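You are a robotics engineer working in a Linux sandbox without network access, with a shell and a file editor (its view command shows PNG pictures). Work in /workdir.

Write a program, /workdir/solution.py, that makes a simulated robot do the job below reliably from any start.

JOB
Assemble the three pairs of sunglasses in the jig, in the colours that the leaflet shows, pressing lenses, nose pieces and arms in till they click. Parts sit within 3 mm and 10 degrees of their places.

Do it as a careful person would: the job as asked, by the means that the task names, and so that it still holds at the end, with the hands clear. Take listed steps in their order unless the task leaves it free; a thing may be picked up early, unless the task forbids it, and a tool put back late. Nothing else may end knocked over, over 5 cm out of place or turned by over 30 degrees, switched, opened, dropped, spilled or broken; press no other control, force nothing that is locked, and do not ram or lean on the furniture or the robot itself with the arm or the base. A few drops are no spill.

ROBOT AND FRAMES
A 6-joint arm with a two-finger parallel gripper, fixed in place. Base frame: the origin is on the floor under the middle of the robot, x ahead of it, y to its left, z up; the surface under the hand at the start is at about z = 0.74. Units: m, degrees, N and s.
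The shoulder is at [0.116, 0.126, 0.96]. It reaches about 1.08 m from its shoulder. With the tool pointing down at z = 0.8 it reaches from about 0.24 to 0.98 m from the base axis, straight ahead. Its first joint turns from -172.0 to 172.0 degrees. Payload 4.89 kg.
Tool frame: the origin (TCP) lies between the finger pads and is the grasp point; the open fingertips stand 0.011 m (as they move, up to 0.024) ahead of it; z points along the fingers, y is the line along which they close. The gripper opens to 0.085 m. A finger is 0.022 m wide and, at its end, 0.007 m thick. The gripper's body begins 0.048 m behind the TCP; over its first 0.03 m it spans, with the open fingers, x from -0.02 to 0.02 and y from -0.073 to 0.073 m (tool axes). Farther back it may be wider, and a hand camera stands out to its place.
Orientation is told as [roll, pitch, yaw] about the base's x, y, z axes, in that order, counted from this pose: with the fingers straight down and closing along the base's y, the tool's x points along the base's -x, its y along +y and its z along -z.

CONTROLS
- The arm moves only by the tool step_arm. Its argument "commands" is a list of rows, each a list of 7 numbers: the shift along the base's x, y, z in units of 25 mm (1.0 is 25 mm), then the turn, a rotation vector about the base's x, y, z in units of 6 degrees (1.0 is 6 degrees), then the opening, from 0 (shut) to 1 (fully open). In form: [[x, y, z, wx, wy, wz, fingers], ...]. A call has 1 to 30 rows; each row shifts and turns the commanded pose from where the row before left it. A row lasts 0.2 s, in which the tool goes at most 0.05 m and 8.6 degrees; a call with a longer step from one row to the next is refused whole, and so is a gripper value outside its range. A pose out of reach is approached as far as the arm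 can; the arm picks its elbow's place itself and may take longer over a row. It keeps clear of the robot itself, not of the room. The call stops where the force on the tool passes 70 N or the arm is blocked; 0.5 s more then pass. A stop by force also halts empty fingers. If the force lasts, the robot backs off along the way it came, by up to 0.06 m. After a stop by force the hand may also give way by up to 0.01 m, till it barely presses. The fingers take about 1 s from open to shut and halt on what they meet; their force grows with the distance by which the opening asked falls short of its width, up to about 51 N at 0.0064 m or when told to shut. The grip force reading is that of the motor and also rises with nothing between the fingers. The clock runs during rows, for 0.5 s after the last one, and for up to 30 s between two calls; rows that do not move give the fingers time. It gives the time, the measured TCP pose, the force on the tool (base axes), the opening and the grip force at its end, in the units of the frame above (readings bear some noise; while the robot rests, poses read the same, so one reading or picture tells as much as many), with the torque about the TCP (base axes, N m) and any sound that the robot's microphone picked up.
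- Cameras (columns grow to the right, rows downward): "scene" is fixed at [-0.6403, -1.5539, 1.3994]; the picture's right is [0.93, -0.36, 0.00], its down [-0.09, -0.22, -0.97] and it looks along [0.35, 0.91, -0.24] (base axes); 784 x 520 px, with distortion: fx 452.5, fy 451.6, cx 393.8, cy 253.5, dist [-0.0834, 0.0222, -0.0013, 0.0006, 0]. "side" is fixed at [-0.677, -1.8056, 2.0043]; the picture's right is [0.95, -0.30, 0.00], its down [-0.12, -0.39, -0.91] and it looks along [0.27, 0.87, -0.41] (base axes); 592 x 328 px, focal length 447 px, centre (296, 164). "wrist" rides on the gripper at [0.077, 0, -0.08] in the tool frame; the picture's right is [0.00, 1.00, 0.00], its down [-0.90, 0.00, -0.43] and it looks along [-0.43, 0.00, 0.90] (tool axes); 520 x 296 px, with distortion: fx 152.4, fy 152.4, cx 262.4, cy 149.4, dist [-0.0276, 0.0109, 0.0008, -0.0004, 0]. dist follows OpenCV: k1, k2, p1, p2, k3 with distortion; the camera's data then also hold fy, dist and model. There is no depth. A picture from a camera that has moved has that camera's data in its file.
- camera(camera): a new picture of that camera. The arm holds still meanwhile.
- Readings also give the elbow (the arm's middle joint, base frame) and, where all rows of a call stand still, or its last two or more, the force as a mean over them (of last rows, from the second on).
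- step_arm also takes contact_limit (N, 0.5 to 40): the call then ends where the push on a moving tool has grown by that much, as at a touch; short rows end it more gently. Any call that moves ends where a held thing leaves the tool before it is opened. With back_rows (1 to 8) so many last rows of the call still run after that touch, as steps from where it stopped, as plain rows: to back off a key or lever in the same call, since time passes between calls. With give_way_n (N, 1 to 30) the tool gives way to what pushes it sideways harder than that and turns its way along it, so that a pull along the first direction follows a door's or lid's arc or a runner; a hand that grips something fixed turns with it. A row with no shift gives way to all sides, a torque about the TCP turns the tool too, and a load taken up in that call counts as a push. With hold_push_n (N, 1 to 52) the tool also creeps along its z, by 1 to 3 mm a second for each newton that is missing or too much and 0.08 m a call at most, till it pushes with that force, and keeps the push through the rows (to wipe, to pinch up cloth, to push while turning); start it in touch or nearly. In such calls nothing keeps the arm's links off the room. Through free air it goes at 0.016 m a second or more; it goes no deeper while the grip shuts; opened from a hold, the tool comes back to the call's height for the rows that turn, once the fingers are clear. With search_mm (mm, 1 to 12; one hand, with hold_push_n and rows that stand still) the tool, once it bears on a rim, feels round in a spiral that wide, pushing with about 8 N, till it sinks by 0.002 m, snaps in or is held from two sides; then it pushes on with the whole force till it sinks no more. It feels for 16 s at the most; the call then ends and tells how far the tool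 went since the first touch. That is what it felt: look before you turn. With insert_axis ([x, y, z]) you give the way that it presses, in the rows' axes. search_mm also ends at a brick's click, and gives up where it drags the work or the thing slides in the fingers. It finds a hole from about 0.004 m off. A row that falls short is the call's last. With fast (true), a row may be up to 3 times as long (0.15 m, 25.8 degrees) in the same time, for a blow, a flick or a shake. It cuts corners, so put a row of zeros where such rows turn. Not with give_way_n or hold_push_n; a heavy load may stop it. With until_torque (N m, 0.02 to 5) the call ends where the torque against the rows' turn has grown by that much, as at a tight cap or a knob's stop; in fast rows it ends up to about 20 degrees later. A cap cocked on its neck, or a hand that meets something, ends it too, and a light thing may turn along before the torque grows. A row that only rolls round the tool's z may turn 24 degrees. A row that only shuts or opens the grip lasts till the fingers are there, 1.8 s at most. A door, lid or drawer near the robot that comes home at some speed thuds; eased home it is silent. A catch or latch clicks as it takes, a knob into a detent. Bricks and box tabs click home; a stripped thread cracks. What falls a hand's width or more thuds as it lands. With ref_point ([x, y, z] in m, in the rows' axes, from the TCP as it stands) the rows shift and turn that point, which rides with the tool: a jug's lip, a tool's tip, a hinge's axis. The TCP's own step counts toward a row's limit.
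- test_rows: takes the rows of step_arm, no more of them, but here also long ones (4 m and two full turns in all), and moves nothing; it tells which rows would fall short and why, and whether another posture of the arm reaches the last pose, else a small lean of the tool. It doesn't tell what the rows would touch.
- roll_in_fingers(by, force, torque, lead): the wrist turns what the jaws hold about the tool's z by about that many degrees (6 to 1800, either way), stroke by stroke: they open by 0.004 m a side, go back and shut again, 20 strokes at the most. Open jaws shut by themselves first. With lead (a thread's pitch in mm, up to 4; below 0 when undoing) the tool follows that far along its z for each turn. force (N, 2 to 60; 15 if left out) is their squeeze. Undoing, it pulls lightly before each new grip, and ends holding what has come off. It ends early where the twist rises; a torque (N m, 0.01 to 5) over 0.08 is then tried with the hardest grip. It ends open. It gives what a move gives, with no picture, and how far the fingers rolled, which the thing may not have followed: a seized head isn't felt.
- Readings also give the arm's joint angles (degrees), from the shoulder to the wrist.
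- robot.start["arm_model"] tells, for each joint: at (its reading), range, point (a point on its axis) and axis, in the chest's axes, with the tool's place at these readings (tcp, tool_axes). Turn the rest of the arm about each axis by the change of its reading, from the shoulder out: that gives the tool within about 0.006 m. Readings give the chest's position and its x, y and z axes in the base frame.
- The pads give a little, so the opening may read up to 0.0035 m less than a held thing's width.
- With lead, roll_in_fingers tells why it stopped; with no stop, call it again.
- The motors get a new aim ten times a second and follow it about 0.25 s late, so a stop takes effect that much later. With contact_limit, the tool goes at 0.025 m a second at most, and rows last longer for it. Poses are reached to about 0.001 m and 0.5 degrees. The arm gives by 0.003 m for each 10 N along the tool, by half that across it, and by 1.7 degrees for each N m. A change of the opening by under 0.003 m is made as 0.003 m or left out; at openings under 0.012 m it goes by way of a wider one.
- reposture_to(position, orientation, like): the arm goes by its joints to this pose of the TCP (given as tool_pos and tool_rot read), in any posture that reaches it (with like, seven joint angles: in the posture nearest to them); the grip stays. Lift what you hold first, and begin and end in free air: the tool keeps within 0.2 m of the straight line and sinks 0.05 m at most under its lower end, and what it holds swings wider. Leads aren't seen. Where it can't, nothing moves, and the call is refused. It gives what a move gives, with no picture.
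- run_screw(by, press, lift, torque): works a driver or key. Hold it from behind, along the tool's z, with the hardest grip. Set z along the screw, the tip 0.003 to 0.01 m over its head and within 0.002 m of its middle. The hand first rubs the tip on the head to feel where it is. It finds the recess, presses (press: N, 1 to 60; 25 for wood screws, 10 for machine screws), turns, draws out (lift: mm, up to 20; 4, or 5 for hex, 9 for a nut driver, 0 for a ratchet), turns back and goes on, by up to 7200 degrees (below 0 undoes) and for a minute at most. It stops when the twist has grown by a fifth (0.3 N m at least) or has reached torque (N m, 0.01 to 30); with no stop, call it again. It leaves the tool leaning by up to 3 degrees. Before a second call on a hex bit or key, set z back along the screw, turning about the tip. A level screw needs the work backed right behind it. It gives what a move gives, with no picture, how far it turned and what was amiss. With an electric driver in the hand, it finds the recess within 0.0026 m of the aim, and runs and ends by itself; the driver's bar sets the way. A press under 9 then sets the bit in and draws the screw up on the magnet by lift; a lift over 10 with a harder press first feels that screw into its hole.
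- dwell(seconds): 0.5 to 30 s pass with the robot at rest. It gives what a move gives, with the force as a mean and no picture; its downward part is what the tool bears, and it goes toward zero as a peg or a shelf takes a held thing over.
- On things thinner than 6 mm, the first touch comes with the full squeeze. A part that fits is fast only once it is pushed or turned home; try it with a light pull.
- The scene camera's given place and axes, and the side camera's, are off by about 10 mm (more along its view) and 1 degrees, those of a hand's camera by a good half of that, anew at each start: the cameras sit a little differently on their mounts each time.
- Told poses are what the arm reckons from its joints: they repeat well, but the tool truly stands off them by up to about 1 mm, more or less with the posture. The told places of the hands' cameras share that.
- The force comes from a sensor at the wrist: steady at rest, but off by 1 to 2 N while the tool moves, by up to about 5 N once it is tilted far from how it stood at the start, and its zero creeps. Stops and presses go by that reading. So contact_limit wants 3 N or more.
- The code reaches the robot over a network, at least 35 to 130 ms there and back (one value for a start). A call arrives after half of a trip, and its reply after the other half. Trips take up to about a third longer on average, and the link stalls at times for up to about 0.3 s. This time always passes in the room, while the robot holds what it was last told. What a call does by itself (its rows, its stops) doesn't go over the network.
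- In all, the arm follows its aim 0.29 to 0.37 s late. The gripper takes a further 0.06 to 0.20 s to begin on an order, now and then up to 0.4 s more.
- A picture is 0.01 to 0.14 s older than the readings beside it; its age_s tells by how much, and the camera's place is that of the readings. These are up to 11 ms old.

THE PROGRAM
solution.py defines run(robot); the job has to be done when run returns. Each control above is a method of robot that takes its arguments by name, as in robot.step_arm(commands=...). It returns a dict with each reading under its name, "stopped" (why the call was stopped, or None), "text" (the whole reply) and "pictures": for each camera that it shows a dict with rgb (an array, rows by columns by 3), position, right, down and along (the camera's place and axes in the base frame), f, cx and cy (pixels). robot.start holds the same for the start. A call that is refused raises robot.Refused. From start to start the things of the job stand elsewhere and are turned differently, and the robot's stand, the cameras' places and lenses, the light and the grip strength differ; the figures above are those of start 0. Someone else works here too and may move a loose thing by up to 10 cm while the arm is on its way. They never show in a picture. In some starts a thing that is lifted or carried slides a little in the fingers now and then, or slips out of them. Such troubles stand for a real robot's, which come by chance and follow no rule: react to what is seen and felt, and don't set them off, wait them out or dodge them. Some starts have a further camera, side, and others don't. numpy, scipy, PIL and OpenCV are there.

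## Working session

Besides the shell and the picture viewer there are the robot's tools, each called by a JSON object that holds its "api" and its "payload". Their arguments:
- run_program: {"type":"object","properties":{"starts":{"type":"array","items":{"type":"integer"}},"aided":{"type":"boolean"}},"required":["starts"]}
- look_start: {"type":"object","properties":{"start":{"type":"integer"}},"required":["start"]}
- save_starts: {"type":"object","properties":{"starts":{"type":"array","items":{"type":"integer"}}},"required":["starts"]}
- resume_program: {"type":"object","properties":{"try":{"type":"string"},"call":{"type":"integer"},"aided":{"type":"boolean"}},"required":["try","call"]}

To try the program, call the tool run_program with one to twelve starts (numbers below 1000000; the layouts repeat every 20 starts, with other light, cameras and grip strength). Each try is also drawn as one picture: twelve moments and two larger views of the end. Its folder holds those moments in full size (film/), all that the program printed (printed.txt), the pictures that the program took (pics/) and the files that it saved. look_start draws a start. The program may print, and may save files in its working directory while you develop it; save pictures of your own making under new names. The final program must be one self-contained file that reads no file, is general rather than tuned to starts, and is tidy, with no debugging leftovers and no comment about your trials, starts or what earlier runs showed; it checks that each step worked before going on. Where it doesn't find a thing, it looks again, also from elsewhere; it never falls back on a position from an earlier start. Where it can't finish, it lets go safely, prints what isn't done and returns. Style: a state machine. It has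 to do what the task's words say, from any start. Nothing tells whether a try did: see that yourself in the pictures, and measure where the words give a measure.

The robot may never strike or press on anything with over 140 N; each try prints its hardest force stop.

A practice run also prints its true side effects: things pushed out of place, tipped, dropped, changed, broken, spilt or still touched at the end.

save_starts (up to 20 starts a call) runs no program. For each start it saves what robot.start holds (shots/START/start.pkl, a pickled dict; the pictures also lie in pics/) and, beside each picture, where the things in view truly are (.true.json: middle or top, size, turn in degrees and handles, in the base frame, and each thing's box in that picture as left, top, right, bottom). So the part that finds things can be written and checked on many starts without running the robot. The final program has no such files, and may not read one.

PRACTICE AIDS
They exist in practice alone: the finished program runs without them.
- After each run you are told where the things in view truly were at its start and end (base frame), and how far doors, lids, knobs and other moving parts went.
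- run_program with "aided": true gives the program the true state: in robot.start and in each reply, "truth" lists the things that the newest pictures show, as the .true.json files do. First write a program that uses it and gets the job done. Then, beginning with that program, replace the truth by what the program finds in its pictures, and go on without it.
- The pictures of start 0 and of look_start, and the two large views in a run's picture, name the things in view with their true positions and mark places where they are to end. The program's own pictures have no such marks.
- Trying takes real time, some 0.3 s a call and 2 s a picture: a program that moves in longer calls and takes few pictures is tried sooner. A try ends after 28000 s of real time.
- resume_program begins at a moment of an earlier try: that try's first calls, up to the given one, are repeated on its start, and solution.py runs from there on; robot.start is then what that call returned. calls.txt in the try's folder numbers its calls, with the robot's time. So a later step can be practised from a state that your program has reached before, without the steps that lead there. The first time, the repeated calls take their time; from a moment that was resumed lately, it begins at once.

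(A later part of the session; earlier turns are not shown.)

```bash
cd /workdir && cat src/60_machine.py
```

```text
# ---------------------------------------------------------------- the state machine

TRIES = 20                  # for each part, and for getting ready
SEARCHES = 3
NUDGES = 12
PRESS_FORCE = 54.0
SLIDING_FORCE = 21.0        # a nose piece that is pushed harder slides in the fingers
HOVER, REST_HOVER = 14.0, 20.0
INSPECTION_LOOKS = (260, 0, -5), (260, -70, -5)


@dataclass(eq=False)
class Task:
    kind: Kind
    colour: str
    nest: int
    seat: np.ndarray        # in the axes of the frame
    tries: int = 0
    last_held: int = 0      # the try in which its part was last in the fingers
    vain_searches: int = 0
    put_off: int = 0
    nudges: int = 0
    misses: list = field(default_factory=list)      # the grips that have not got hold of it
    fitted: Part = None
    done: bool = False

    def __str__(self):
        return f"{self.colour} {self.kind.name} of pair {self.nest + 1}".strip()

    def lenience(self):
        """More while its part is missing, and less while what seems to be it can't be gripped."""
        return 0.06 * self.vain_searches or -0.04 * np.clip(self.tries - self.last_held - 4, 0, 3)

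    def candidates(self, parts):
        return [part for part in parts
                if not part.fitted and (part.kind, part.colour()) == (self.kind, self.colour)]


class Assembly:
    """Each state is a method that does one step, checks it and returns the next state.

    Getting ready:  survey -> calibrate -> take_stock -> read_leaflet -> choose
    Each part:      choose -> locate -> plan -> pick -> gauge -> align -> set_in -> check -> choose
    No click yet:   set_in -> review -> (nudge -> review) -> press -> check
    Missing part:   choose -> search -> choose
    Awkward part:   plan -> put_off or rake -> choose; gauge -> set_aside -> choose
    Any Setback:    recover -> gauge, put_back or choose
    At the end:     choose -> inspect -> finish
    """

    def __init__(self, robot):
        self.robot, self.hand = robot, Hand(robot)
        self.bench = Bench(self.hand)
        self.tasks, self.frames, self.false_starts = [], {}, 0
        self.task = self.part = self.grip = self.held = self.seat = self.rest = self.lost_at = None
        self.stuck = False

    def run(self):
        state = self.survey
        while state:
            try:
                state = state()
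            except (Setback, self.robot.Refused) as trouble:
                print(f"{self.task or state.__name__}: {trouble}")
                state = self.finish if state == self.recover else self.recover

    # ---- getting ready

    def survey(self):
        """Finds the jig from high above, with the camera's mount as it is told."""
        hand, bench = self.hand, self.bench
        hand.asked, height = FULL_OPENING, bench.table + 280 + 15 * self.false_starts
        hand.glide(at_height(hand.aim, height))
        for x, y in itertools.product((560, 680), (-50, -300, 200)):
            hand.glide(downward(x, y, height))
            seen = sight_jig(hand.view(), bench.table)
            if seen.quality > 0.5:
                bench.jig = at_height(seen.pose, bench.table)
                return self.calibrate
        raise Setback("the jig is not to be seen")

    def calibrate(self):
        """Views the empty jig from all sides and feels its height."""
        hand, bench, views = self.hand, self.bench, []
        hand.glide(at_height(bench.jig @ downward(-40, 0, 0), hand.aim[2, 3]))
        for x, z, yaw, pitch in ((-70, 90, -150, 0), (-20, 80, -90, 0), (-40, 90, 0, -25),
                                 (-40, 110, 0, 20), (-70, 90, 125, 0), (-20, 80, 75, 0),
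                                 (-40, 70, 0, 0)):
            hand.glide(bench.jig @ downward(x, 0, z, yaw, pitch))
            views.append(hand.view())
        hand.grip(0)
        hand.glide(bench.jig @ pinch((-42, 0, PLATE_TOP + 12), 0, 0, 0))
        if not hand.feel([0, 0, -24]):
            raise Setback("the jig was not felt")
        bench.table = hand.pose[2, 3] - fingertip_reach(0) - PLATE_TOP
        hand.lift(50)
        hand.correction, bench.jig = calibrate(views, at_height(bench.jig, bench.table))
        hand.mount = inverse(views[-1].tool) @ views[-1].pose
        bench.grey = colour_at(apply(bench.jig, PLATE.body), views)
        return self.take_stock

    def take_stock(self):
        """Finds the leaflet, the table's edge, the rack, the lens board and all the parts."""
        hand, bench, views = self.hand, self.bench, []
        hand.asked = FULL_OPENING
        for pose in ((-40, -40, 220, 0, -45), (-10, 60, 200, -15, -40), (-60, 380, 250),
                     (-45, -200, 250), (-45, -300, 250)):
            hand.glide(bench.jig @ shift(-10 * self.false_starts) @ downward(*pose))
            views.append(hand.view())
        seen = [sight_leaflet(views[1::-1], bench.jig), sight_fixture(BOARD, views[3:], bench.jig),
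                sight_fixture(RACK, views[3:], bench.jig)]
        if min(sighting.quality for sighting in seen) < 0.45:
            raise Setback("the leaflet, the lens board or the rack is not to be seen")
        bench.leaflet, bench.board, bench.rack = (sighting.pose for sighting in seen)
        bench.left_edge = left_edge(views[2], bench.jig)
        for kind in (ARMS, LENSES, FRAMES, NOSES):
            bench.seek(kind, lambda parts: len(parts) >= len(NESTS) * len(kind.seats))
        return self.read_leaflet

    def read_leaflet(self):
        """Reads each pair's colours, and lists the work in the leaflet's order."""
        bench = self.bench
        view = bench.view_of(apply(bench.leaflet @ DRAWING_ON_PAGE, [15, 0, 0]),
                             125 + 8 * self.false_starts, yaw_of(bench.leaflet), -35)
        colours = read_colours(bench.leaflet, view)
        for kind, nest in itertools.product(KINDS, reversed(range(len(NESTS)))):
            colour = next((name for name in colours[nest] if name in kind.palette), "")
            self.tasks += [Task(kind, colour, nest, seat) for seat in kind.seats]
        return self.choose

    # ---- one part

    def open_tasks(self):
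        return [task for task in self.tasks
                if not task.done and task.tries < TRIES and task.vain_searches < SEARCHES
                and (task.kind is FRAMES or task.nest in self.frames)]

    def supplied(self, task, parts):
        """Whether there are parts for a task and for all that are like it."""
        like = [other for other in self.open_tasks()
                if (other.kind, other.colour) == (task.kind, task.colour)]
        return len(task.candidates(parts)) >= len(like)

    def rank(self, part):
        """What has fallen onto the jig is taken first; the rack is emptied from its near end."""
        if is_standing(part.pose):
            return part.pose[0, 3] + 1000 * (part.quality < part.kind.least_quality)
        return tilt_of(part.pose) / 100 - part.quality - 10 * self.bench.is_on_jig(part)

    def choose(self):
        """Takes the kinds in their order; a part for which there was no room waits for its like."""
        tasks, parts = self.open_tasks(), self.bench.parts
        if not tasks:
            return self.inspect
        self.task = min(tasks, key=lambda task: (
            KINDS.index(task.kind), self.supplied(task, parts), -task.vain_searches, task.put_off,
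            min(map(self.rank, task.candidates(parts)), default=0)))
        self.bench.lenience = self.task.lenience()
        return self.locate if self.supplied(self.task, parts) else self.search

    def search(self):
        """Looks for a part that is missing. Failing that, all of its kind are looked for anew."""
        bench, task = self.bench, self.task
        task.tries += 1
        if not bench.seek(task.kind, lambda parts: self.supplied(task, parts),
                          task.vain_searches, self.lost_at):
            print(f"{task}: it is not to be found")
            task.vain_searches += 1
            bench.forget([part for part in bench.loose(task.kind) if not is_standing(part.pose)])
        return self.choose

    def locate(self):
        """Looks closely at the handiest part."""
        likely = min(self.task.candidates(self.bench.parts), key=self.rank)
        self.lost_at = likely.middle()
        seen = self.task.candidates(self.bench.look_again(likely, self.task.tries))
        if not seen:
            raise Setback("it is no longer where it was")
        self.part = min(seen, key=self.rank)
        return self.plan

    def frame_pose(self):
        frame = self.frames.get(self.task.nest)
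        return frame.pose if frame else self.bench.jig @ NESTS[self.task.nest]

    def plan(self):
        """Chooses the best grip for which there is room, both here and where the part goes."""
        hand, bench, part, task = self.hand, self.bench, self.part, self.task
        bench.forget([task.fitted])
        rests = [rest for rest in part.kind.rests(bench, part) if bench.vacant(part, rest)]
        grips = {grip: grip.cost + hand.strain(part.pose @ grip.tool)
                 + 4 * sum(map(grip.resembles, task.misses))
                 for grip in part.kind.grips(part.pose)}
        least = np.inf
        for grip in sorted(grips, key=grips.get):
            if grips[grip] < least and bench.can_take(part, grip):
                if part.kind is NOSES and bench.is_on_jig(part):    # a slant may not show there
                    grip.direct = False
                goals = ([self.frame_pose() @ task.seat] if grip.direct
                         else [part.kind.lying(rest, grip.lie) for rest in rests])
                for goal, yaw in itertools.product(goals, part.kind.symmetries):
                    leave = goal @ turn(z=yaw) @ grip.tool
                    above = shift(z=HOVER if grip.direct else REST_HOVER) @ leave
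                    if (grips[grip] + hand.strain(leave) < least and hand.reaches(leave)
                            and bench.clear(above, grip.opening, 6.0, part)):
                        least, self.grip = grips[grip] + hand.strain(leave), grip
                        self.seat, self.rest = task.seat @ turn(z=yaw), goal @ turn(z=yaw)
        if least < np.inf:
            return self.pick
        print(f"{task}: there is no room to grip it")
        task.put_off, task.tries, part.quality = task.put_off + 1, task.tries + 1, part.quality / 2
        return self.put_off if task.put_off % 2 or is_standing(part.pose) else self.rake

    def put_off(self):
        """Makes sure of what is in the way of a part, and turns to others first."""
        for other in list(self.bench.parts):
            distance = min(apart(other.pose, self.part.pose), apart(other.pose, self.frame_pose()))
            if other is not self.part and not other.fitted and distance < 90:
                self.bench.look_again(other, self.task.put_off)
        return self.choose

    def rake(self):
        """Drags a part that can't be gripped towards open ground, under the shut fingertips."""
        hand, bench, part, solid = self.hand, self.bench, self.part, self.part.kind.solid
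        top = apply(part.pose, solid.body) + [0, 0, (solid.face - solid.floor) / 2]
        spots = top[np.linalg.norm(top - top.mean(0), axis=1).argsort()][::1 + len(top) // 12]
        ways = bench.ways_out(part)[:6]
        for way, spot, yaw in itertools.product(ways, spots, range(-135, 91, 45)):
            onto = pinch(spot, yaw, 0, 0)
            if all(hand.reaches(pose) and bench.clear(pose, 0, 0.3, part)
                   for pose in hand.path(onto, shift(*way) @ onto, 8.0)):
                hand.grip(0)
                bench.travel(shift(z=25) @ onto)
                hand.feel([0, 0, -30], 3.0)
                hand.wipe(way)
                hand.back_off(25)
                part.pose = shift(*0.7 * way) @ part.pose
                break
        return self.choose

    def pick(self):
        hand, part, grip = self.hand, self.part, self.grip
        self.lost_at = part.middle()
        hand.asked = max(grip.opening + 16, 30)
        self.bench.travel(part.pose @ grip.tool @ shift(z=-part.kind.lift))
        if not is_standing(part.pose):
            seen = fit(part.kind.solid, part.pose, [hand.view()], STEADY, CLOSE)
            if seen.quality < 0.55 * part.quality:
                raise Setback("it is no longer where it was")
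            part.pose = seen.pose
        take = part.pose @ grip.tool
        self.task.misses.append(grip.tool)
        hand.asked = grip.opening
        hand.glide(take @ shift(z=14 - part.kind.lift))
        touched = hand.feel((take @ shift(z=6.0 * grip.grounded) - hand.aim)[:3, 3], 4.0)
        if touched and (inverse(take) @ hand.pose)[2, 3] < -1.8:
            raise Setback("the fingers met something on the way in")
        hand.grip(grip.width - part.kind.squeeze)
        if not hand.holds(grip.width):
            raise Setback("the fingers missed it")
        held = inverse(hand.pose) @ part.pose
        self.held = shift(y=-(held @ grip.tool)[1, 3]) @ held @ turn(*grip.twist)
        self.stuck = False
        hand.lift(part.kind.lift)
        self.make_sure_it_is_held()
        self.task.misses.pop()
        self.task.last_held = self.task.tries
        return self.gauge

    def carry(self, goal):
        """Brings the held part to a pose."""
        self.make_sure_it_is_held()
        self.bench.travel(goal @ inverse(self.held), self.part, self.held)
        self.make_sure_it_is_held()

    def make_sure_it_is_held(self):
        if not self.hand.holds(self.grip.width):
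            raise Setback("it slipped out of the fingers")

    def gauge(self):
        """Measures how the part sits in the fingers; how far an arm hangs down is felt."""
        hand, bench, kind = self.hand, self.bench, self.part.kind
        if not self.grip.direct:
            return self.set_aside
        if kind is LENSES:
            return self.align
        if kind is ARMS:
            self.carry(placed(self.rest, apply(bench.jig, [-70, -127, 18])))
            if not hand.feel([0, 0, -30], 3.0):
                raise Setback("its end was not felt")
            self.held = inverse(hand.pose) @ at_height(hand.pose @ self.held, bench.table)
            hand.lift(20)
        seen = kind.sight_held(hand.view(), hand.pose @ self.held)
        if seen.quality > 0.3:
            self.held = inverse(hand.pose) @ seen.pose
        else:
            hand.grip(hand.asked)
        return self.align

    def set_aside(self):
        """Puts a part that was awkward to grip where it can be gripped squarely."""
        hand, kind = self.hand, self.part.kind
        self.carry(shift(z=kind.lift - 8) @ self.rest)
        if is_standing(self.rest):
            view = hand.view()
            self.held = inverse(hand.pose) @ kind.sight_held(view, hand.pose @ self.held).pose
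            rack = fit(RACK, self.bench.rack, [view], (1, 1, 0, 0, 0, 0.2), FINE).pose
            self.carry(shift(z=kind.lift - 10) @ rack @ inverse(self.bench.rack) @ self.rest)
        hand.feel([0, 0, -kind.lift], 3.0)
        for _ in range(4 * is_standing(self.rest)):
            if (hand.pose @ self.held - self.rest)[2, 3] > 12:
                hand.feel_round()
        if (hand.pose @ self.held - self.rest)[2, 3] > 12:
            raise Setback("it can't be set down")
        self.let_go()
        self.part.pose, self.part.quality = self.rest, 1.0
        self.task.tries += 1
        return self.choose

    def let_go(self):
        self.part.pose, self.held = self.hand.pose @ self.held, None
        self.lost_at = self.part.middle()
        self.hand.grip(max(self.grip.width + 6, 14))
        self.hand.glide(self.hand.aim @ shift(z=-self.part.kind.lift), 15.0)

    def plainest(self, view):
        """The view in which the part shows best over the jig: for a lens, that of its tint."""
        if self.part.kind is not LENSES:
            return view
        grey, plastic = self.bench.grey, PLASTICS[self.frames[self.task.nest].colour()]
        return view.tinted(grey * TINTS[self.part.colour()], [grey, grey * plastic])

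    def align(self):
        """Holds the part over its seat, and measures both in one picture."""
        hand, kind, frame = self.hand, self.part.kind, self.frames.get(self.task.nest)
        self.carry(shift(z=HOVER + 4 * (kind is ARMS)) @ self.frame_pose() @ self.seat)
        view = hand.view()
        if kind in (FRAMES, LENSES):
            seen = kind.sight_held(self.plainest(view), hand.pose @ self.held)
            self.held = inverse(hand.pose) @ seen.pose
        view.cover(apply(hand.pose @ self.held, kind.solid.points))
        if frame:
            for part in self.bench.parts:
                if part.fitted and part.kind is not FRAMES:
                    view.cover(apply(part.pose, part.kind.solid.points))
            nest = at_height(self.bench.jig @ NESTS[self.task.nest], frame.pose[2, 3])
            below = fit(FRAME, nest, [view], LEVEL, CLOSE)
            frame.pose = below.pose if below.quality > 0.4 else frame.pose
        else:
            below = fit(LOCATORS, self.bench.jig, [view], (1, 1, 0, 0, 0, 0.2), FINE)
            self.bench.jig = below.pose if below.quality > 0.3 else self.bench.jig
        return self.set_in

    def set_in(self):
        """Lowers the part until it touches, trying beside that spot while it doesn't go in."""
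        hand, kind = self.hand, self.part.kind
        goal, hand.clicked = self.frame_pose() @ self.seat, False
        beside = [(0, 0, 0)] * (7 if kind is LENSES else 2)
        if kind is not LENSES:
            beside += [apply(turn(z=angle), [radius, 0, 0])
                       for radius in (1.3, 2.6) for angle in (0, 180, 60, 240, 120, 300)]
        hand.glide(at_height(goal @ inverse(self.held), hand.aim[2, 3] - 4))
        for attempt, offset in enumerate(beside):
            if attempt:
                across = (shift(*offset) @ goal - hand.pose @ self.held)[:2, 3]
                hand.lift(3)
                hand.glide(shift(*0.6 * across) @ hand.aim)
            if not hand.feel([0, 0, -24], 3.0):
                raise Setback("its seat was not felt")
            if kind is not LENSES:
                hand.push(5, 12)
            miss = (hand.pose @ self.held - goal)[:3, 3]
            if (np.linalg.norm(miss[:2]) < 0.45 + 0.08 * attempt if kind is LENSES
                    else hand.clicked or miss[2] < kind.detent + 1.5):
                break
        else:
            raise Setback("it doesn't go into its seat")
        if kind is LENSES:
            frame, plate = self.frames[self.task.nest], self.bench.table + PLATE_TOP
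            felt = hand.pose[2, 3] - fingertip_reach(hand.opening) - RIM_TOP
            frame.pose = at_height(frame.pose, np.clip(felt, plate - 0.7, plate + 0.7))
        elif kind is NOSES and attempt < 2:
            hand.push(SLIDING_FORCE, miss[2] + 0.6)
        elif kind is ARMS:
            hand.push(PRESS_FORCE, 6)
            if not hand.clicked:
                raise Setback("it didn't click")
        self.let_go()
        return self.check if hand.clicked or kind is FRAMES else self.review

    def review(self):
        """Sees how the part has come to lie, for it may be pressed only if it lies in its seat."""
        hand, part, kind = self.hand, self.part, self.part.kind
        raised = shift(z=kind.detent) @ self.frame_pose() @ self.seat
        if kind is LENSES:
            hand.asked = 60
            hand.glide(raised @ self.grip.tool @ shift(z=-30))
            view = self.plainest(hand.view())
            guesses = [raised] + leading(search(LENS_FACE, view, raised, (25, 25), *kind.raster), 2)
            seen = best_fit(LENS_FACE, guesses, [view], LEVEL, WIDE)
        else:
            views = [self.bench.view_of(place_of(raised), *look)
                     for look in kind.close_looks(raised)]
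            guesses = [raised @ turn(z=yaw) for yaw in range(-36, 37, 6)]
            seen = best_fit(NOSE, guesses, views, (1, 1, 1, 1, 1, 5), FINE)
        askew = wrapped(yaw_of(seen.pose) - yaw_of(raised), 360 / len(kind.symmetries))
        part.pose = placed(raised @ turn(z=askew), place_of(seen.pose))
        if apart(part.pose, raised) < 3 and abs(askew) < kind.most_askew and not self.stuck:
            return self.press
        if kind is not LENSES or seen.quality < 0.3 or self.task.nudges >= NUDGES:
            raise Setback("it doesn't lie in its seat")
        return self.nudge

    def nudge(self):
        """Draws a lens home by its overhanging edge, or turns it under two fingertips."""
        hand, pose, goal = self.hand, self.part.pose, self.frame_pose() @ self.seat
        self.task.nudges, self.stuck = self.task.nudges + 1, False
        spot, outward = LENSES.overhang(inverse(goal) @ pose)
        way = (apply(goal, spot) - apply(pose, spot)) * [1, 1, 0]
        ways = [(pose @ pinch(spot + [0, 0, 8], outward + yaw, 10 * side, 0, -11 * side), 0,
                 shift(*way + 1.5 * unit(way))) for yaw, side in ((0, 1), (180, -1))]
        ways += [(pose @ pinch((0, 0, 8), yaw, 0, LENSES.straddle), LENSES.straddle,
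                  at_height(goal, pose[2, 3]) @ inverse(pose)) for yaw in (90, -90)]
        mostly_turned = abs(wrapped(yaw_of(pose) - yaw_of(goal))) > 3 * apart(pose, goal)
        if mostly_turned != (self.task.nudges % 3 == 0):    # each third time, the other way
            ways.reverse()
        for onto, opening, stroke in ways:
            if (self.bench.clear(onto, opening, 0.3, self.part)
                    and hand.reaches(onto) and hand.reaches(stroke @ onto)
                    and abs(hand.wrist_roll(stroke @ onto) - hand.wrist_roll(onto)) < 180):
                hand.grip(opening)
                hand.glide(shift(z=10) @ onto)
                hand.feel([0, 0, -22], 3.0)
                hand.move(shift(z=-1.6) @ hand.aim)
                hand.move(stroke @ hand.aim, 1.5)
                hand.back_off(14)
                break
        return self.review

    def press(self):
        """Presses with the fingertips till it clicks, unless the part is felt to lie too high."""
        hand, kind = self.hand, self.part.kind
        onto = min((self.frame_pose() @ self.seat @ pinch((0, 0, kind.top), yaw, 0, kind.straddle)
                    for yaw in (90, -90)), key=lambda pose: abs(hand.wrist_roll(pose)))
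        hand.grip(kind.straddle)
        self.bench.travel(shift(z=18) @ onto)
        hand.feel([0, 0, -22], 3.0)
        if (hand.pose - onto)[2, 3] < kind.detent + 1.5:
            hand.push(min(PRESS_FORCE, 36 + 6 * self.task.nudges), 5, kind.twists)
        hand.back_off(20)
        self.stuck = not hand.clicked
        return self.review if self.stuck else self.check

    def check(self):
        """A part that has clicked is home; a frame doesn't click, and must be seen in its nest."""
        task, part, pose = self.task, self.part, self.frame_pose() @ self.seat
        if part.kind is FRAMES:
            self.hand.grip(50)
            seen = fit(FRAME, pose, [self.hand.view()], STEADY, FINE)
            if seen.quality < 0.4 or apart(seen.pose, pose) > 2:
                raise Setback("it doesn't lie in its nest")
            self.frames[task.nest], pose = part, seen.pose
        part.pose, part.fitted, task.fitted, task.done = pose, True, part, True
        self.lost_at = None
        return self.choose

    # ---- setbacks and the end

    def recover(self):
        """Gets the hand free, and goes on with the part if it is still held."""
        hand = self.hand
        if self.task is None:
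            self.false_starts += 1
            hand.back_off(30)
            return self.survey if self.false_starts < TRIES and not self.tasks else self.finish
        self.task.tries += 1
        if self.held is not None and hand.holds(self.grip.width):
            hand.back_off(HOVER)
            return self.gauge if self.task.tries < TRIES else self.put_back
        if self.held is not None:
            self.lost_at = place_of(at_height(hand.pose, self.bench.table))
            self.bench.forget([self.part])
            self.held = None
        hand.grip(hand.opening + 6)
        hand.back_off(30)
        return self.choose

    def put_back(self):
        """Gives up on the held part, and sets it down where it was taken or else straight below."""
        with contextlib.suppress(Setback):
            self.carry(shift(z=self.part.kind.lift) @ self.part.pose)
        self.hand.feel([0, 0, self.bench.table - self.hand.pose[2, 3]])
        self.let_go()
        return self.choose

    def inspect(self):
        """Looks the finished pairs over, and goes back for any part that is not in its place."""
        self.task, bench = None, self.bench
        views = [bench.view_of(apply(bench.jig, [0, 0, 40]), *look) for look in INSPECTION_LOOKS]
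        for task in self.tasks:
            fits = (fit(task.kind.solid, task.fitted.pose, [view], STEADY, FINE) for view in views)
            if task.done and all(seen.quality < 0.3 for seen in fits):
                print(f"{task}: it is not in its place")
                task.done, task.tries = False, task.tries + 1
        return self.choose if self.open_tasks() else self.finish

    def finish(self):
        self.hand.back_off(max(0, self.bench.table + 280 - self.hand.pose[2, 3]))
        undone = [str(task) for task in self.tasks if not task.done]
        if self.tasks and not undone:
            print("All three pairs are assembled.")
        else:
            print("Not done:", ", ".join(undone) or "the whole job")


def run(robot):
    Assembly(robot).run()
```

```bash
cd /workdir && cat src/40_kinds.py src/30_hand.py
```

```text
# ---------------------------------------------------------------- the four kinds of part

@dataclass(eq=False)
class Grip:
    tool: np.ndarray        # the tool's pose in the part's axes
    width: float
    opening: float          # on the way in
    cost: float
    direct: bool = True     # otherwise the part has to be set down and gripped anew
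    grounded: bool = False  # the fingertips go down onto what the part lies on
    twist: tuple = (0, 0, 0)    # how the jaws turn the part as they shut on it
    lie: float = 0.0        # how far the part is rolled about its y when it is set down

    def resembles(self, tool):
        return apart(self.tool, tool) < 5 and abs(np.diag(inverse(self.tool) @ tool)).min() > 0.99


def pinch(point, yaw, pitch, width, along=0.0):
    """The tool pose whose fingertips end at a point, so far along their width."""
    return downward(*point, yaw, pitch) @ shift(-along, 0, -fingertip_reach(width))


def sine(angle):
    return np.sin(np.radians(abs(angle)))


def is_level(pose):
    return tilt_of(pose) < 0.8


def is_standing(pose):
    return pose[2, 1] > 0.9


def is_on_edge(pose):
    return abs(pose[2, 0]) > 0.7


def roll_of(pose):
    """The turn about its own y that would bring a part's z uppermost."""
    return np.degrees(np.arctan2(pose[2, 0], pose[2, 2]))


class Kind:
    """How a kind of part is found, gripped and fitted."""

    palette = PLASTICS
    unlit_share = 30            # the percentage of it that is likely to be free of glints
    symmetries = (0,)
    rolls = (0,)                # the ways up in which it can lie, as turns about its y
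    mistakes = [np.eye(4)]      # changes of its pose that leave its outline much the same
    spread = LEVEL
    least_quality = 0.68
    doubt = 0.08                # what falls short of that by so much is worth a closer look
    squeeze = 20.0              # how far the fingers are told to close beyond its width
    lift = 28.0
    detent = 0.0                # how far over its seat it rests until it is pressed in
    top, straddle = 0.0, 0.0    # the height at which it is pressed, and the opening for that
    most_askew = 6.0            # how far it may be turned in its seat before it is pressed
    twists = ()                 # the turns that help it in under the fingertips
    bulge = 0.0                 # how far its underside stands out beyond its edges
    store_looks = ((210, 0, 15),)       # a look is the camera's distance, a yaw and a pitch
    swings = (0, 80, -40)               # each new look at a thing comes from another side

    def swung(self, looks, attempt):
        return np.add(looks, (0, self.swings[attempt % len(self.swings)], 0))

    def is_plausible(self, part):
        return has_hue(part.shade, self.palette.get(part.colour(), (1, 1, 1)))

    def store(self, bench):
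        """The middle of the place where parts of this kind are kept."""
        return apply(bench.jig, [0, 200, 0])

    def hideouts(self, bench):
        """The spots at which it may be missed unless they are looked at closely."""
        return []

    def close_looks(self, pose):
        return (150, 0, -5), (160, -90, -8), (155, -60, 20)

    def rests(self, bench, part):
        """Where a part that is awkward to grip can be set down."""
        return [bench.jig @ shift(x, y) @ turn(z=yaw) @ shift(*-self.solid.middle[:2])
                for x in (-100, 20) for y in (220, 320, 420) for yaw in range(0, 360, 90)]

    def lying(self, rest, roll):
        """The pose of a part that is set down rolled, on the same ground."""
        rolled = self.solid.rolled(roll)
        sunk = self.solid.floor - apply(rolled, self.solid.points)[:, 2].min()
        return shift(z=sunk) @ rest @ rolled

    def edge_grips(self, pose, ys):
        """Grips across the faces of a part that stands on edge, to set it down so that it tips."""
        width, roll = self.solid.face - self.solid.floor, roll_of(pose)
        for (rank, y), yaw, gap, (z, grounded) in itertools.product(
                enumerate(ys), (90, -90), (14, 6), self.edge_depths):
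            middle = shift(0, y, self.solid.middle[2]) @ turn(y=roll)
            yield Grip(middle @ pinch((0, 0, z), yaw, 0, width), width, width + gap,
                       14 + rank + z - gap / 3, direct=False, grounded=grounded,
                       twist=(0, wrapped(roll, 90), 0), lie=-48 * np.sign(roll))

    def guesses(self, bench, view, spot, span):
        """Likely poses of parts that lie on the table or on what stands there."""
        guesses = []
        for roll, height in itertools.product(self.rolls, (PLATE_TOP / 2, POST_TOP)):
            plane, found = shift(*spot[:2], bench.table + height), []
            likely = search(self.solid, view, plane, (span, span), *self.raster, roll)
            for pose in leading(likely, 12):
                middle = apply(pose, self.solid.middle)
                ray = place_of(view.pose) - middle
                rise = (apply(bench.settled(self, pose), self.solid.middle) - middle)[2]
                if -12 < rise < 22:
                    found.append(bench.settled(self, shift(*ray * rise / ray[2]) @ pose))
            guesses += found[:9 // len(self.rolls) + 1]
        return guesses

    def slants(self, bench, views, spot, span, guesses):
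        """Fits that are free to tilt."""
        slanted = [fit(self.solid, guess, views, LOOSE) for guess in guesses]
        for count in (3, 1, 1):
            slanted += [fit(self.solid, pose @ mistake, views, LOOSE, WIDE)
                        for pose in leading(slanted, count) for mistake in self.mistakes]
        return slanted

    def credited(self, bench, views, seen):
        """A sighting, with what speaks for or against it besides the edges."""
        return seen

    def sightings(self, bench, views, spot, span, earlier):
        """A tilt shows poorly, so a part lies as guessed unless a slant fits clearly better."""
        guesses = earlier + self.guesses(bench, views[-1], spot, span)
        found = [fit(self.solid, guess, views, self.spread, CLOSE) for guess in guesses]
        for seen in self.slants(bench, views, spot, span, guesses) if len(views) > 1 else ():
            skin = apply(seen.pose, np.vstack([self.solid.points, self.solid.body]))
            gap = np.percentile(skin[:, 2] - bench.ground(self, skin), 2)
            if -5 < gap < 8 and not is_standing(seen.pose):
                found.append(Sighting(seen.pose, seen.quality - 0.08))
        return [self.credited(bench, views, seen) for seen in found]

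    def sight_held(self, view, pose):
        return fit(self.outline, pose, [view], self.in_hand, WIDE, view.fingertips())


class Frame(Kind):
    """Held by the peg on its bridge, and laid between the locators."""

    name, solid, outline, raster = "frame", FRAME, FRAME, (2.0, range(0, 360, 6))
    seats = [np.eye(4)]
    in_hand = (3, 1, 0.1, 0.3, 0.3, 10)

    def guesses(self, bench, view, spot, span):
        return [guess @ turn(z=yaw) for guess in super().guesses(bench, view, spot, span)
                for yaw in (0, 180)]

    def grips(self, pose):
        for pitch, yaw in itertools.product((0, -12, -18, -24), range(0, 360, 15)):
            point = (0, PEG_Y, RIM_TOP + 1.0 + 5 * sine(pitch))
            yield Grip(pinch(point, yaw, pitch, PEG_WIDTH, 6 * bool(pitch)), PEG_WIDTH, 14, -pitch,
                       direct=is_level(pose))


class Lens(Kind):
    """Held by its edges, let into its rim and pressed in with the fingertips."""

    name, solid, outline, raster = "lens", LENS, LENS_FACE, (1.5, range(0, 180, 10))
    seats = [shift(side * RIM_X, 0, LENS_SEAT) for side in SIDES]
    palette, unlit_share, symmetries = TINTS, 15, (0, 180)
    store_looks = (160, -90, -8), (165, -90, 20)
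    in_hand = (3, 0, 0, 0, 0, 0)
    squeeze, detent, top, straddle = 4.0, 1.2, LENS_OVER, 22.0
    most_askew, twists = 10.0, (3, 6, 0, -3, -6, -10, 10)
    bulge, least_quality = LENS_UNDER - LENS_EDGE / 2, 0.6

    # The planes in which it can lean on a post.
    LEANS = [turn(z=way) @ shift(12) @ turn(y=tilt) @ shift(out, 0, LENS_UNDER)
             for way in range(0, 360, 30) for tilt, out in ((34, 3), (24, 16))]

    def store(self, bench):
        return apply(bench.board, [0, 0, POST_TOP])

    def rests(self, bench, part):
        return [post @ shift(z=LENS_UNDER) @ turn(z=90) for post in bench.posts()]

    def guesses(self, bench, view, spot, span):
        guesses = super().guesses(bench, view, spot, span)
        for post in bench.posts():
            if apart(post, shift(*spot)) < span + 20:
                level = search(LENS, view, post @ shift(z=LENS_UNDER), (15, 15), *self.raster)
                leaning = [seen for lean in self.LEANS
                           for seen in search(LENS, view, post @ lean, (10, 8), *self.raster)]
                guesses += leading(level, 1) + leading(leaning, 6)
        return guesses

    def credited(self, bench, views, seen):
        """Its curved face can feign a slight tilt."""
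        return Sighting(seen.pose, seen.quality - 0.06 * (0.8 < tilt_of(seen.pose) < 8))

    def sight_held(self, view, pose):
        """It is taken to be turned as it was picked up, unless another turn fits clearly better."""
        seen = super().sight_held(view, pose)
        turned = fit(LENS_FACE, pose, [view], (3, 1, 0.15, 0.2, 3, 5), WIDE, view.fingertips())
        clearly = np.linalg.norm(turn_between(pose, turned.pose)) > 4
        return turned if clearly and turned.quality > seen.quality + 0.1 else seen

    def overhang(self, pose):
        """The spot of a lens that overhangs its seat most, and the heading of its edge there."""
        edge = apply(pose, LENS.points)[:, :2]
        size = np.linalg.norm(2 * edge / [LENS_LONG, LENS_SHORT], LENS_POWER, axis=1)
        most = np.argmax(np.linalg.norm(edge, axis=1) * (1 - 1 / size))
        x, y, _ = LENS.directions[most]
        return LENS.points[most] * [1, 1, 0] - [2 * y, -2 * x, 0], np.degrees(np.arctan2(-x, y))

    def grips(self, pose):
        """One that lies flat has so low an edge that only the fingertips' corners may hold it."""
        for yaw, side in itertools.product((0, 180, 90, -90), SIDES if tilt_of(pose) < 5 else ()):
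            width = LENS_LONG if yaw % 180 else LENS_SHORT
            yield Grip(pinch((0, 0, -0.5), yaw, 12 * side, width, -10 * side), width, width + 7,
                       12.5 + (width - LENS_SHORT) / 2, direct=False, grounded=True)
        for yaw, askew, pitch, along, (depth, shallow), gap in itertools.product(
                (0, 180, 90, -90), (0, 13, -13), (0, 10, -10, 20, -20, 30, -30), (0, 4, -4, 7, -7),
                ((4.0, 0), (3.0, 1.5), (0.5, 12)), (7, 4.5)):
            width = LENS_LONG if yaw % 180 else LENS_SHORT
            grounded = depth < LENS_UNDER
            direct = is_level(pose) and width == LENS_SHORT and not pitch and not askew
            cost = shallow + 6 * (not direct) + abs(pitch) / 20 + (along / 4.5) ** 2 + (7 - gap) / 2
            if not (grounded and (pitch or tilt_of(pose) > 14)):
                yield Grip(pinch((0, 0, -depth), yaw + askew, pitch, width, along), width,
                           width + gap + abs(askew) / 4, cost + abs(askew), direct, grounded,
                           twist=(0, 0, askew))


class Nose(Kind):
    """Held across its pads and pressed onto the peg."""

    name, solid, outline, raster = "nose piece", NOSE, NOSE, (1.2, range(0, 360, 12))
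    seats = [shift(0, PEG_Y, RIM_TOP)]
    palette = {}
    spread = (20, 20, 0.3, 0.3, 0.3, 20)
    rolls, edge_depths = (0, 90), ((-1, False), (2, False))
    in_hand = (3, 1, 0.15, 0.2, 0.5, 1)
    detent, top = 2.2, NOSE_HIGH
    least_quality, doubt = 0.42, 0.04

    TURNS = [turn(z=yaw) @ turn(x=nod) @ turn(y=roll)
             for yaw in range(0, 360, 10) for nod in (-18, 0, 18) for roll in range(-60, 91, 30)]

    def hideouts(self, bench):
        return [apply(part.pose, [side * RIM_X, 0, 0])
                for part in bench.parts if part.fitted and part.kind is FRAMES for side in SIDES]

    def either_way_up(self, poses):
        return [pose @ NOSE.rolled(roll) for pose in poses for roll in (0, 180)]

    def guesses(self, bench, view, spot, span):
        return self.either_way_up(super().guesses(bench, view, spot, span))

    def sightings(self, bench, views, spot, span, earlier):
        """On edge it hardly shows which side is its top, so that is taken to be as before."""
        return [seen for seen in super().sightings(bench, views, spot, span, earlier)
                if all(seen.pose[:2, 2] @ pose[:2, 2] > -0.8 for pose in earlier)]

    def slants(self, bench, views, spot, span, guesses):
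        """On a frame it can lie in any attitude, so all of them are tried."""
        found = search_space(NOSE, views, np.r_[spot[:2], bench.table + 14], min(span + 10, 55),
                             self.TURNS)
        likely = leading([self.credited(bench, views, seen) for seen in found], 20)
        return [fit(NOSE, guess, views, LOOSE, CLOSE)
                for guess in guesses + self.either_way_up(likely)]

    def credited(self, bench, views, seen):
        """Its edges are like those of any small bar, but it is grey and has its own shades."""
        agreement, tinge = np.mean([shading(NOSE, seen.pose, view, bench.grey)
                                    for view in views], axis=0)
        return Sighting(seen.pose, seen.quality + 0.3 * (agreement - 0.8) - 4 * (tinge - 0.015))

    def grips(self, pose):
        """One that isn't right way up is taken by its ends and given a quarter turn at a time."""
        roll = 90 * round(roll_of(pose) / 90)
        face, (_, y, z) = NOSE.rolled(roll), NOSE.middle
        bottom = z - (NOSE_WIDTH if roll % 180 else NOSE_HIGH) / 2
        for side, pitch in itertools.product(SIDES, (58, 52)):
            if abs(wrapped(roll + 90 * side)) < abs(roll):
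                tool = pinch((-1.5 * side, y, bottom + 1.3), 90 - 90 * side, pitch, NOSE_LONG, -11)
                yield Grip(face @ tool, NOSE_LONG, NOSE_LONG + 10, (58 - pitch) / 3,
                           direct=False, lie=-roll - 90 * side)
        if roll % 180:
            yield from self.edge_grips(pose, (-4, -10, 2))
            return
        for pitch, yaw, gap, along in itertools.product(
                (0, -12, -22), (90, -90), (11, 5), (0, 6, -6)):
            point = (0, -4, max(2.8, 1.0 + (11 - along) * sine(pitch)))
            yield Grip(face @ pinch(point, yaw, pitch, NOSE_WIDTH, along), NOSE_WIDTH,
                       NOSE_WIDTH + gap, 12 + point[2] - pitch - gap / 3 + abs(along) / 2,
                       direct=is_level(pose) and not pitch and not roll, lie=roll)
        for yaw, along in itertools.product((0, 180), (0, 5, -5)):
            yield Grip(face @ pinch((0, y, 2.8), yaw, 0, NOSE_LONG, along), NOSE_LONG,
                       NOSE_LONG + 8, 20 + abs(along) / 2, direct=False, lie=roll)


class Arm(Kind):
    """Drawn from the rack by its bend and pressed into its socket.

    One that has fallen is laid across two lens posts, taken from there at a slant and racked again.
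    """

    name, solid, raster = "arm", ARM, (2.0, range(0, 360, 3))
    seats = [shift(side * SOCKET_X, SOCKET_Y, SOCKET_FLOOR) @ UPRIGHT for side in SIDES]
    rolls, edge_depths = (0, 180), ((-1, True),)
    mistakes = [shift(y=y) for y in (-14, -7, 7, 14)] + [
        end @ turn(y=roll) for end in (np.eye(4), shift(y=ARM_LONG) @ turn(z=180))
        for roll in (0, 90, 180, 270)]
    store_looks, swings = ((210, -70, 0), (210, -110, 0)), (0, 18, -18)
    lift, detent = 50.0, 2.5

    def is_plausible(self, part):
        """It is too thin to show its colour purely."""
        return True

    def store(self, bench):
        return apply(bench.rack, [0, 0, 110])

    def close_looks(self, pose):
        if is_standing(pose):
            return self.store_looks
        return np.add(super().close_looks(pose), (30, 0, 0))

    def rests(self, bench, part):
        if is_on_edge(part.pose):
            return super().rests(bench, part)
        across = [bench.board @ shift(24, y, POST_TOP + ARM_THICK / 2) @ turn(z=90)
                  @ turn(y=180 * (part.pose[2, 2] < 0)) for y in POST_ROWS]
        there = any(abs(pose - part.pose)[:3, :3].max() < 0.3 and apart(pose, part.pose) < 15
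                    for pose in across)
        return bench.slots() if there else across

    def sightings(self, bench, views, spot, span, earlier):
        """A racked one shows poorly, but there is nothing to mistake it for."""
        if spot[2] < bench.table + RACK_TOP + 15:
            return super().sightings(bench, views, spot, span, earlier)
        guesses = [slot @ shift(y=17) @ turn(x, 0, z) @ shift(y=-17)
                   for x in (-3, 0, 3) for z in (-2, 2)
                   for slot in bench.slots() if apart(slot, shift(*spot)) < span + 20]
        fits = [fit(RACKED_ARM, guess, views, (0.3, 0.3, 0, 2, 2, 2), CLOSE)
                for guess in filter(is_standing, earlier + guesses)]
        return [Sighting(seen.pose, seen.quality + 0.2) for seen in fits]

    def credited(self, bench, views, seen):
        """Any long edge looks much like a lying arm, so its hook has to show too."""
        hook = fit(ARM_HOOK, seen.pose, views, STEADY, (1.5,))
        return Sighting(seen.pose, min(seen.quality, hook.quality + 0.1))

    def sight_held(self, view, pose):
        """Its sides tell how it leans one way; seen edge-on, only its shoulder tells the other."""
        eye = view.eye(pose)
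        edge_on = abs(eye[0]) > abs(eye[2])
        seen = fit(ARM, pose, [view], (0, 0.5, 0, 1, 0, not edge_on), CLOSE, view.fingertips())
        end = fit(SHOULDERS[int(eye[0] > 0)], seen.pose, [view], (0, 0, 0, 0, 10, 0), WIDE,
                  view.fingertips())
        return Sighting(end.pose if edge_on and end.quality > 0.5 else seen.pose, seen.quality)

    def grips(self, pose):
        if is_standing(pose):
            for yaw, pitch in itertools.product((90, -90), (0, 12, -12, 24, -24)):
                tool = inverse(UPRIGHT) @ pinch((0, -2, 105), yaw, pitch, ARM_THICK) @ shift(z=10)
                yield Grip(tool, ARM_THICK, 17, 3.0 * (yaw < 0) + abs(pitch) / 4)
            return
        if is_on_edge(pose):
            yield from self.edge_grips(pose, (62, 48, 76, 34, 90, 20))
            return
        face, twist = turn(y=roll_of(pose)), (0, wrapped(roll_of(pose), 90), 0)
        for y, pitch in itertools.product((66, 60), (45, 38, 52)):
            yield Grip(face @ pinch((0, y, -5), 90, pitch, 9), 9, 22, abs(pitch - 45) / 7,
                       direct=False, twist=twist)
        for y, yaw, gap in itertools.product((62, 48, 76, 34, 90, 20), (90, -90), (14, 6)):
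            width = np.interp(y, (8.5, 100), (12, 7.2))
            yield Grip(face @ pinch((0, y, -1), yaw, 0, width), width, width + gap,
                       abs(y - 62) / 7 + (14 - gap) / 2, direct=False, grounded=True, twist=twist)


FRAMES, LENSES, NOSES, ARMS = KINDS = Frame(), Lens(), Nose(), Arm()
# ---------------------------------------------------------------- the hand

FULL_OPENING = 85.0
ROW_SHIFT, ROW_TURN, ROWS_PER_CALL = 25.0, 6.0, 30


class Hand:
    """Moves the gripper and keeps what it last felt and heard."""

    def __init__(self, robot):
        self.robot, self.clicked = robot, False
        self.mount, self.correction = None, np.eye(4)       # of the camera, once calibrated
        self.read(robot.start)
        self.aim, self.asked = self.pose, min(self.opening, FULL_OPENING)
        model = robot.start["arm_model"]
        joints, axes = 1000 * np.array(model["point"]), np.array(model["axis"])
        self.pivot = joints[0] + 1000 * np.array(robot.start["chest position"])
        self.sidestep = (joints[5] - joints[0]) @ axes[1]
        self.span = np.linalg.norm(np.cross(joints[[3, 4]] - joints[[1, 3]], axes[1]), axis=1).sum()
        self.knuckle = abs((joints[6] - joints[5]) @ axes[5])
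        self.neck = (1000 * np.array(model["tcp"]) - joints[5]) @ axes[6]

    def read(self, reply):
        roll, pitch, yaw = reply["tool_rot"]
        self.pose = (shift(*1000 * np.array(reply["tool_pos"]))
                     @ turn(z=yaw) @ turn(y=pitch) @ turn(x=roll) @ turn(y=180))
        self.force = np.array(reply["force"], float)
        self.opening, self.squeeze = 1000 * reply["opening"], reply["finger_force"]
        self.stopped = reply["stopped"]
        self.listen(reply)

    def listen(self, reply):
        """A part is home once it has clicked, unless it has popped off again."""
        for sound in re.findall("snap|click|pop", " ".join(re.findall("heard:.*", reply["text"]))):
            self.clicked = sound != "pop"

    def posture(self, pose):
        """The angles of the first and last joint at a pose, and how far the arm has to stretch."""
        x, y, _ = wrist = apply(pose, [0, 0, -self.neck]) - self.pivot
        heading = np.arctan2(y, x) - np.arcsin(min(1, self.sidestep / np.hypot(x, y)))
        across = np.array([-np.sin(heading), np.cos(heading), 0])
        outward = unit(np.cross(pose[:3, 2], across))
        roll = np.arctan2(outward @ pose[:3, 1], -outward @ pose[:3, 0])
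        stretch = np.linalg.norm(np.cross(wrist - self.knuckle * outward, across))
        return np.degrees(heading), np.degrees(roll), stretch

    def wrist_roll(self, pose):
        return self.posture(pose)[1]

    def strain(self, pose):
        """How awkward a pose is for the wrist."""
        return (self.wrist_roll(pose) / 120) ** 2 + tilt_of(pose) / 15

    def reaches(self, pose):
        """Whether the arm can take a pose, with a little to spare."""
        _, roll, stretch = self.posture(pose)
        return abs(roll) < 171 and 0.25 * self.span < stretch < self.span - 8 and pose[2, 2] < -0.4

    def drawn_in(self, pose):
        """The pose, brought as much nearer as the arm's length calls for."""
        for _ in range(40):
            if self.posture(pose)[2] > self.span - 6:
                pose = shift(*5 * unit(self.pivot[:2] - pose[:2, 3])) @ pose
        return pose

    def path(self, start, goal, stride):
        """Poses along a straight line, turning the way round that the wrist can follow."""
        ends = []
        for pose in (start, goal):
            lean = unit(np.cross([0, 0, -1], pose[:3, 2])) * tilt_of(pose)
            heading, roll, _ = self.posture(pose)
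            yaw = heading - roll + wrapped(yaw_of(turn(*-lean) @ pose) - heading + roll)
            ends.append(np.r_[place_of(pose), lean, yaw])
        way, swing = map(np.linalg.norm, np.split(ends[1] - ends[0], [3]))
        return [shift(*step[:3]) @ turn(*step[3:6]) @ downward(0, 0, 0, step[6])
                for step in np.linspace(*ends, int(max(way / stride, swing / 6.5)) + 2)]

    def rows_along(self, poses):
        return [np.r_[(after - before)[:3, 3] / ROW_SHIFT, turn_between(before, after) / ROW_TURN,
                      self.asked / FULL_OPENING].tolist()
                for before, after in zip(poses, poses[1:])]

    def move(self, goal, stride=40.0, **options):
        """Goes straight to a pose, and tells whether nothing stopped it."""
        rows, start = self.rows_along(self.path(self.aim, goal, stride)), self.aim
        for first in range(0, len(rows), ROWS_PER_CALL):
            self.read(self.robot.step_arm(commands=rows[first:first + ROWS_PER_CALL], **options))
            if self.stopped:
                way = unit((goal - start)[:3, 3])
                on_line = shift(*way * ((self.pose - start)[:3, 3] @ way)) @ start
                self.aim = on_line if "row's line" in self.stopped else self.pose
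                return False
        self.aim = goal
        return True

    def glide(self, goal, stride=40.0):
        """A move through free air, after which the aim is known to lie close to the reading."""
        if not self.move(goal, stride):
            raise Setback(f"a move was stopped: {self.stopped}")
        place = place_of(self.pose) + (self.aim - self.pose)[:3, 3].clip(-0.8, 0.8)
        lag = turn_between(self.pose, self.aim).clip(-0.4, 0.4)
        self.aim = placed(turn(*lag) @ self.pose, place)

    def lift(self, height):
        self.glide(shift(z=height) @ self.aim, 15.0)

    def back_off(self, height):
        """Rises off something that the hand has pressed on or run into."""
        goal = shift(z=height) @ self.aim
        if not self.move(goal, 8.0):
            self.move(goal, 8.0)

    def feel(self, way, limit=3.5):
        """Moves gently by a vector, and tells whether it touched something."""
        return not self.move(shift(*way) @ self.aim, max(1.0, np.linalg.norm(way) / 25),
                             contact_limit=limit)

    def feel_round(self):
        """Feels for the hole on whose edge the held part stands, and lets the part sink in."""
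        self.read(self.robot.step_arm(commands=self.rows_along(6 * [self.aim]), hold_push_n=9,
                                      search_mm=4, insert_axis=[0, 0, -1]))
        self.aim = self.pose

    def wipe(self, way):
        """Moves by a level vector while bearing lightly on what is under the fingertips."""
        self.move(shift(*way) @ self.aim, 2.5, hold_push_n=5)
        self.aim = self.pose

    def push(self, force, depth, twists=()):
        """Pushes down, up to a force or depth, and twists, until it clicks; then eases off."""
        start, rest, zero = self.pose, self.aim, self.force
        for _ in range(40):
            load, sunk = self.force - zero, start[2, 3] - self.pose[2, 3]
            if self.clicked or load[2] > force or sunk > depth:
                break
            relief = (0.6 * (start - self.pose)[:2, 3] + 0.15 * load[:2]).clip(-1, 1)
            if not self.move(shift(*relief, -min(2.0, force / 6)) @ self.aim):
                break
        for twisted in [self.aim @ turn(z=angle) for angle in twists]:
            if not self.clicked and not self.stopped:
                self.move(twisted)
        self.move(at_height(rest, self.pose[2, 3]))

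    def holds(self, width):
        return self.squeeze > 8 and -3.0 < self.opening - width < 2.5

    def grip(self, opening):
        self.asked = float(np.clip(opening, 0, FULL_OPENING))
        self.move(self.aim)

    def view(self):
        reply = self.robot.camera(camera="wrist")
        self.listen(reply)
        return View(reply["pictures"]["wrist"], self.pose, self.opening, self.correction)
```

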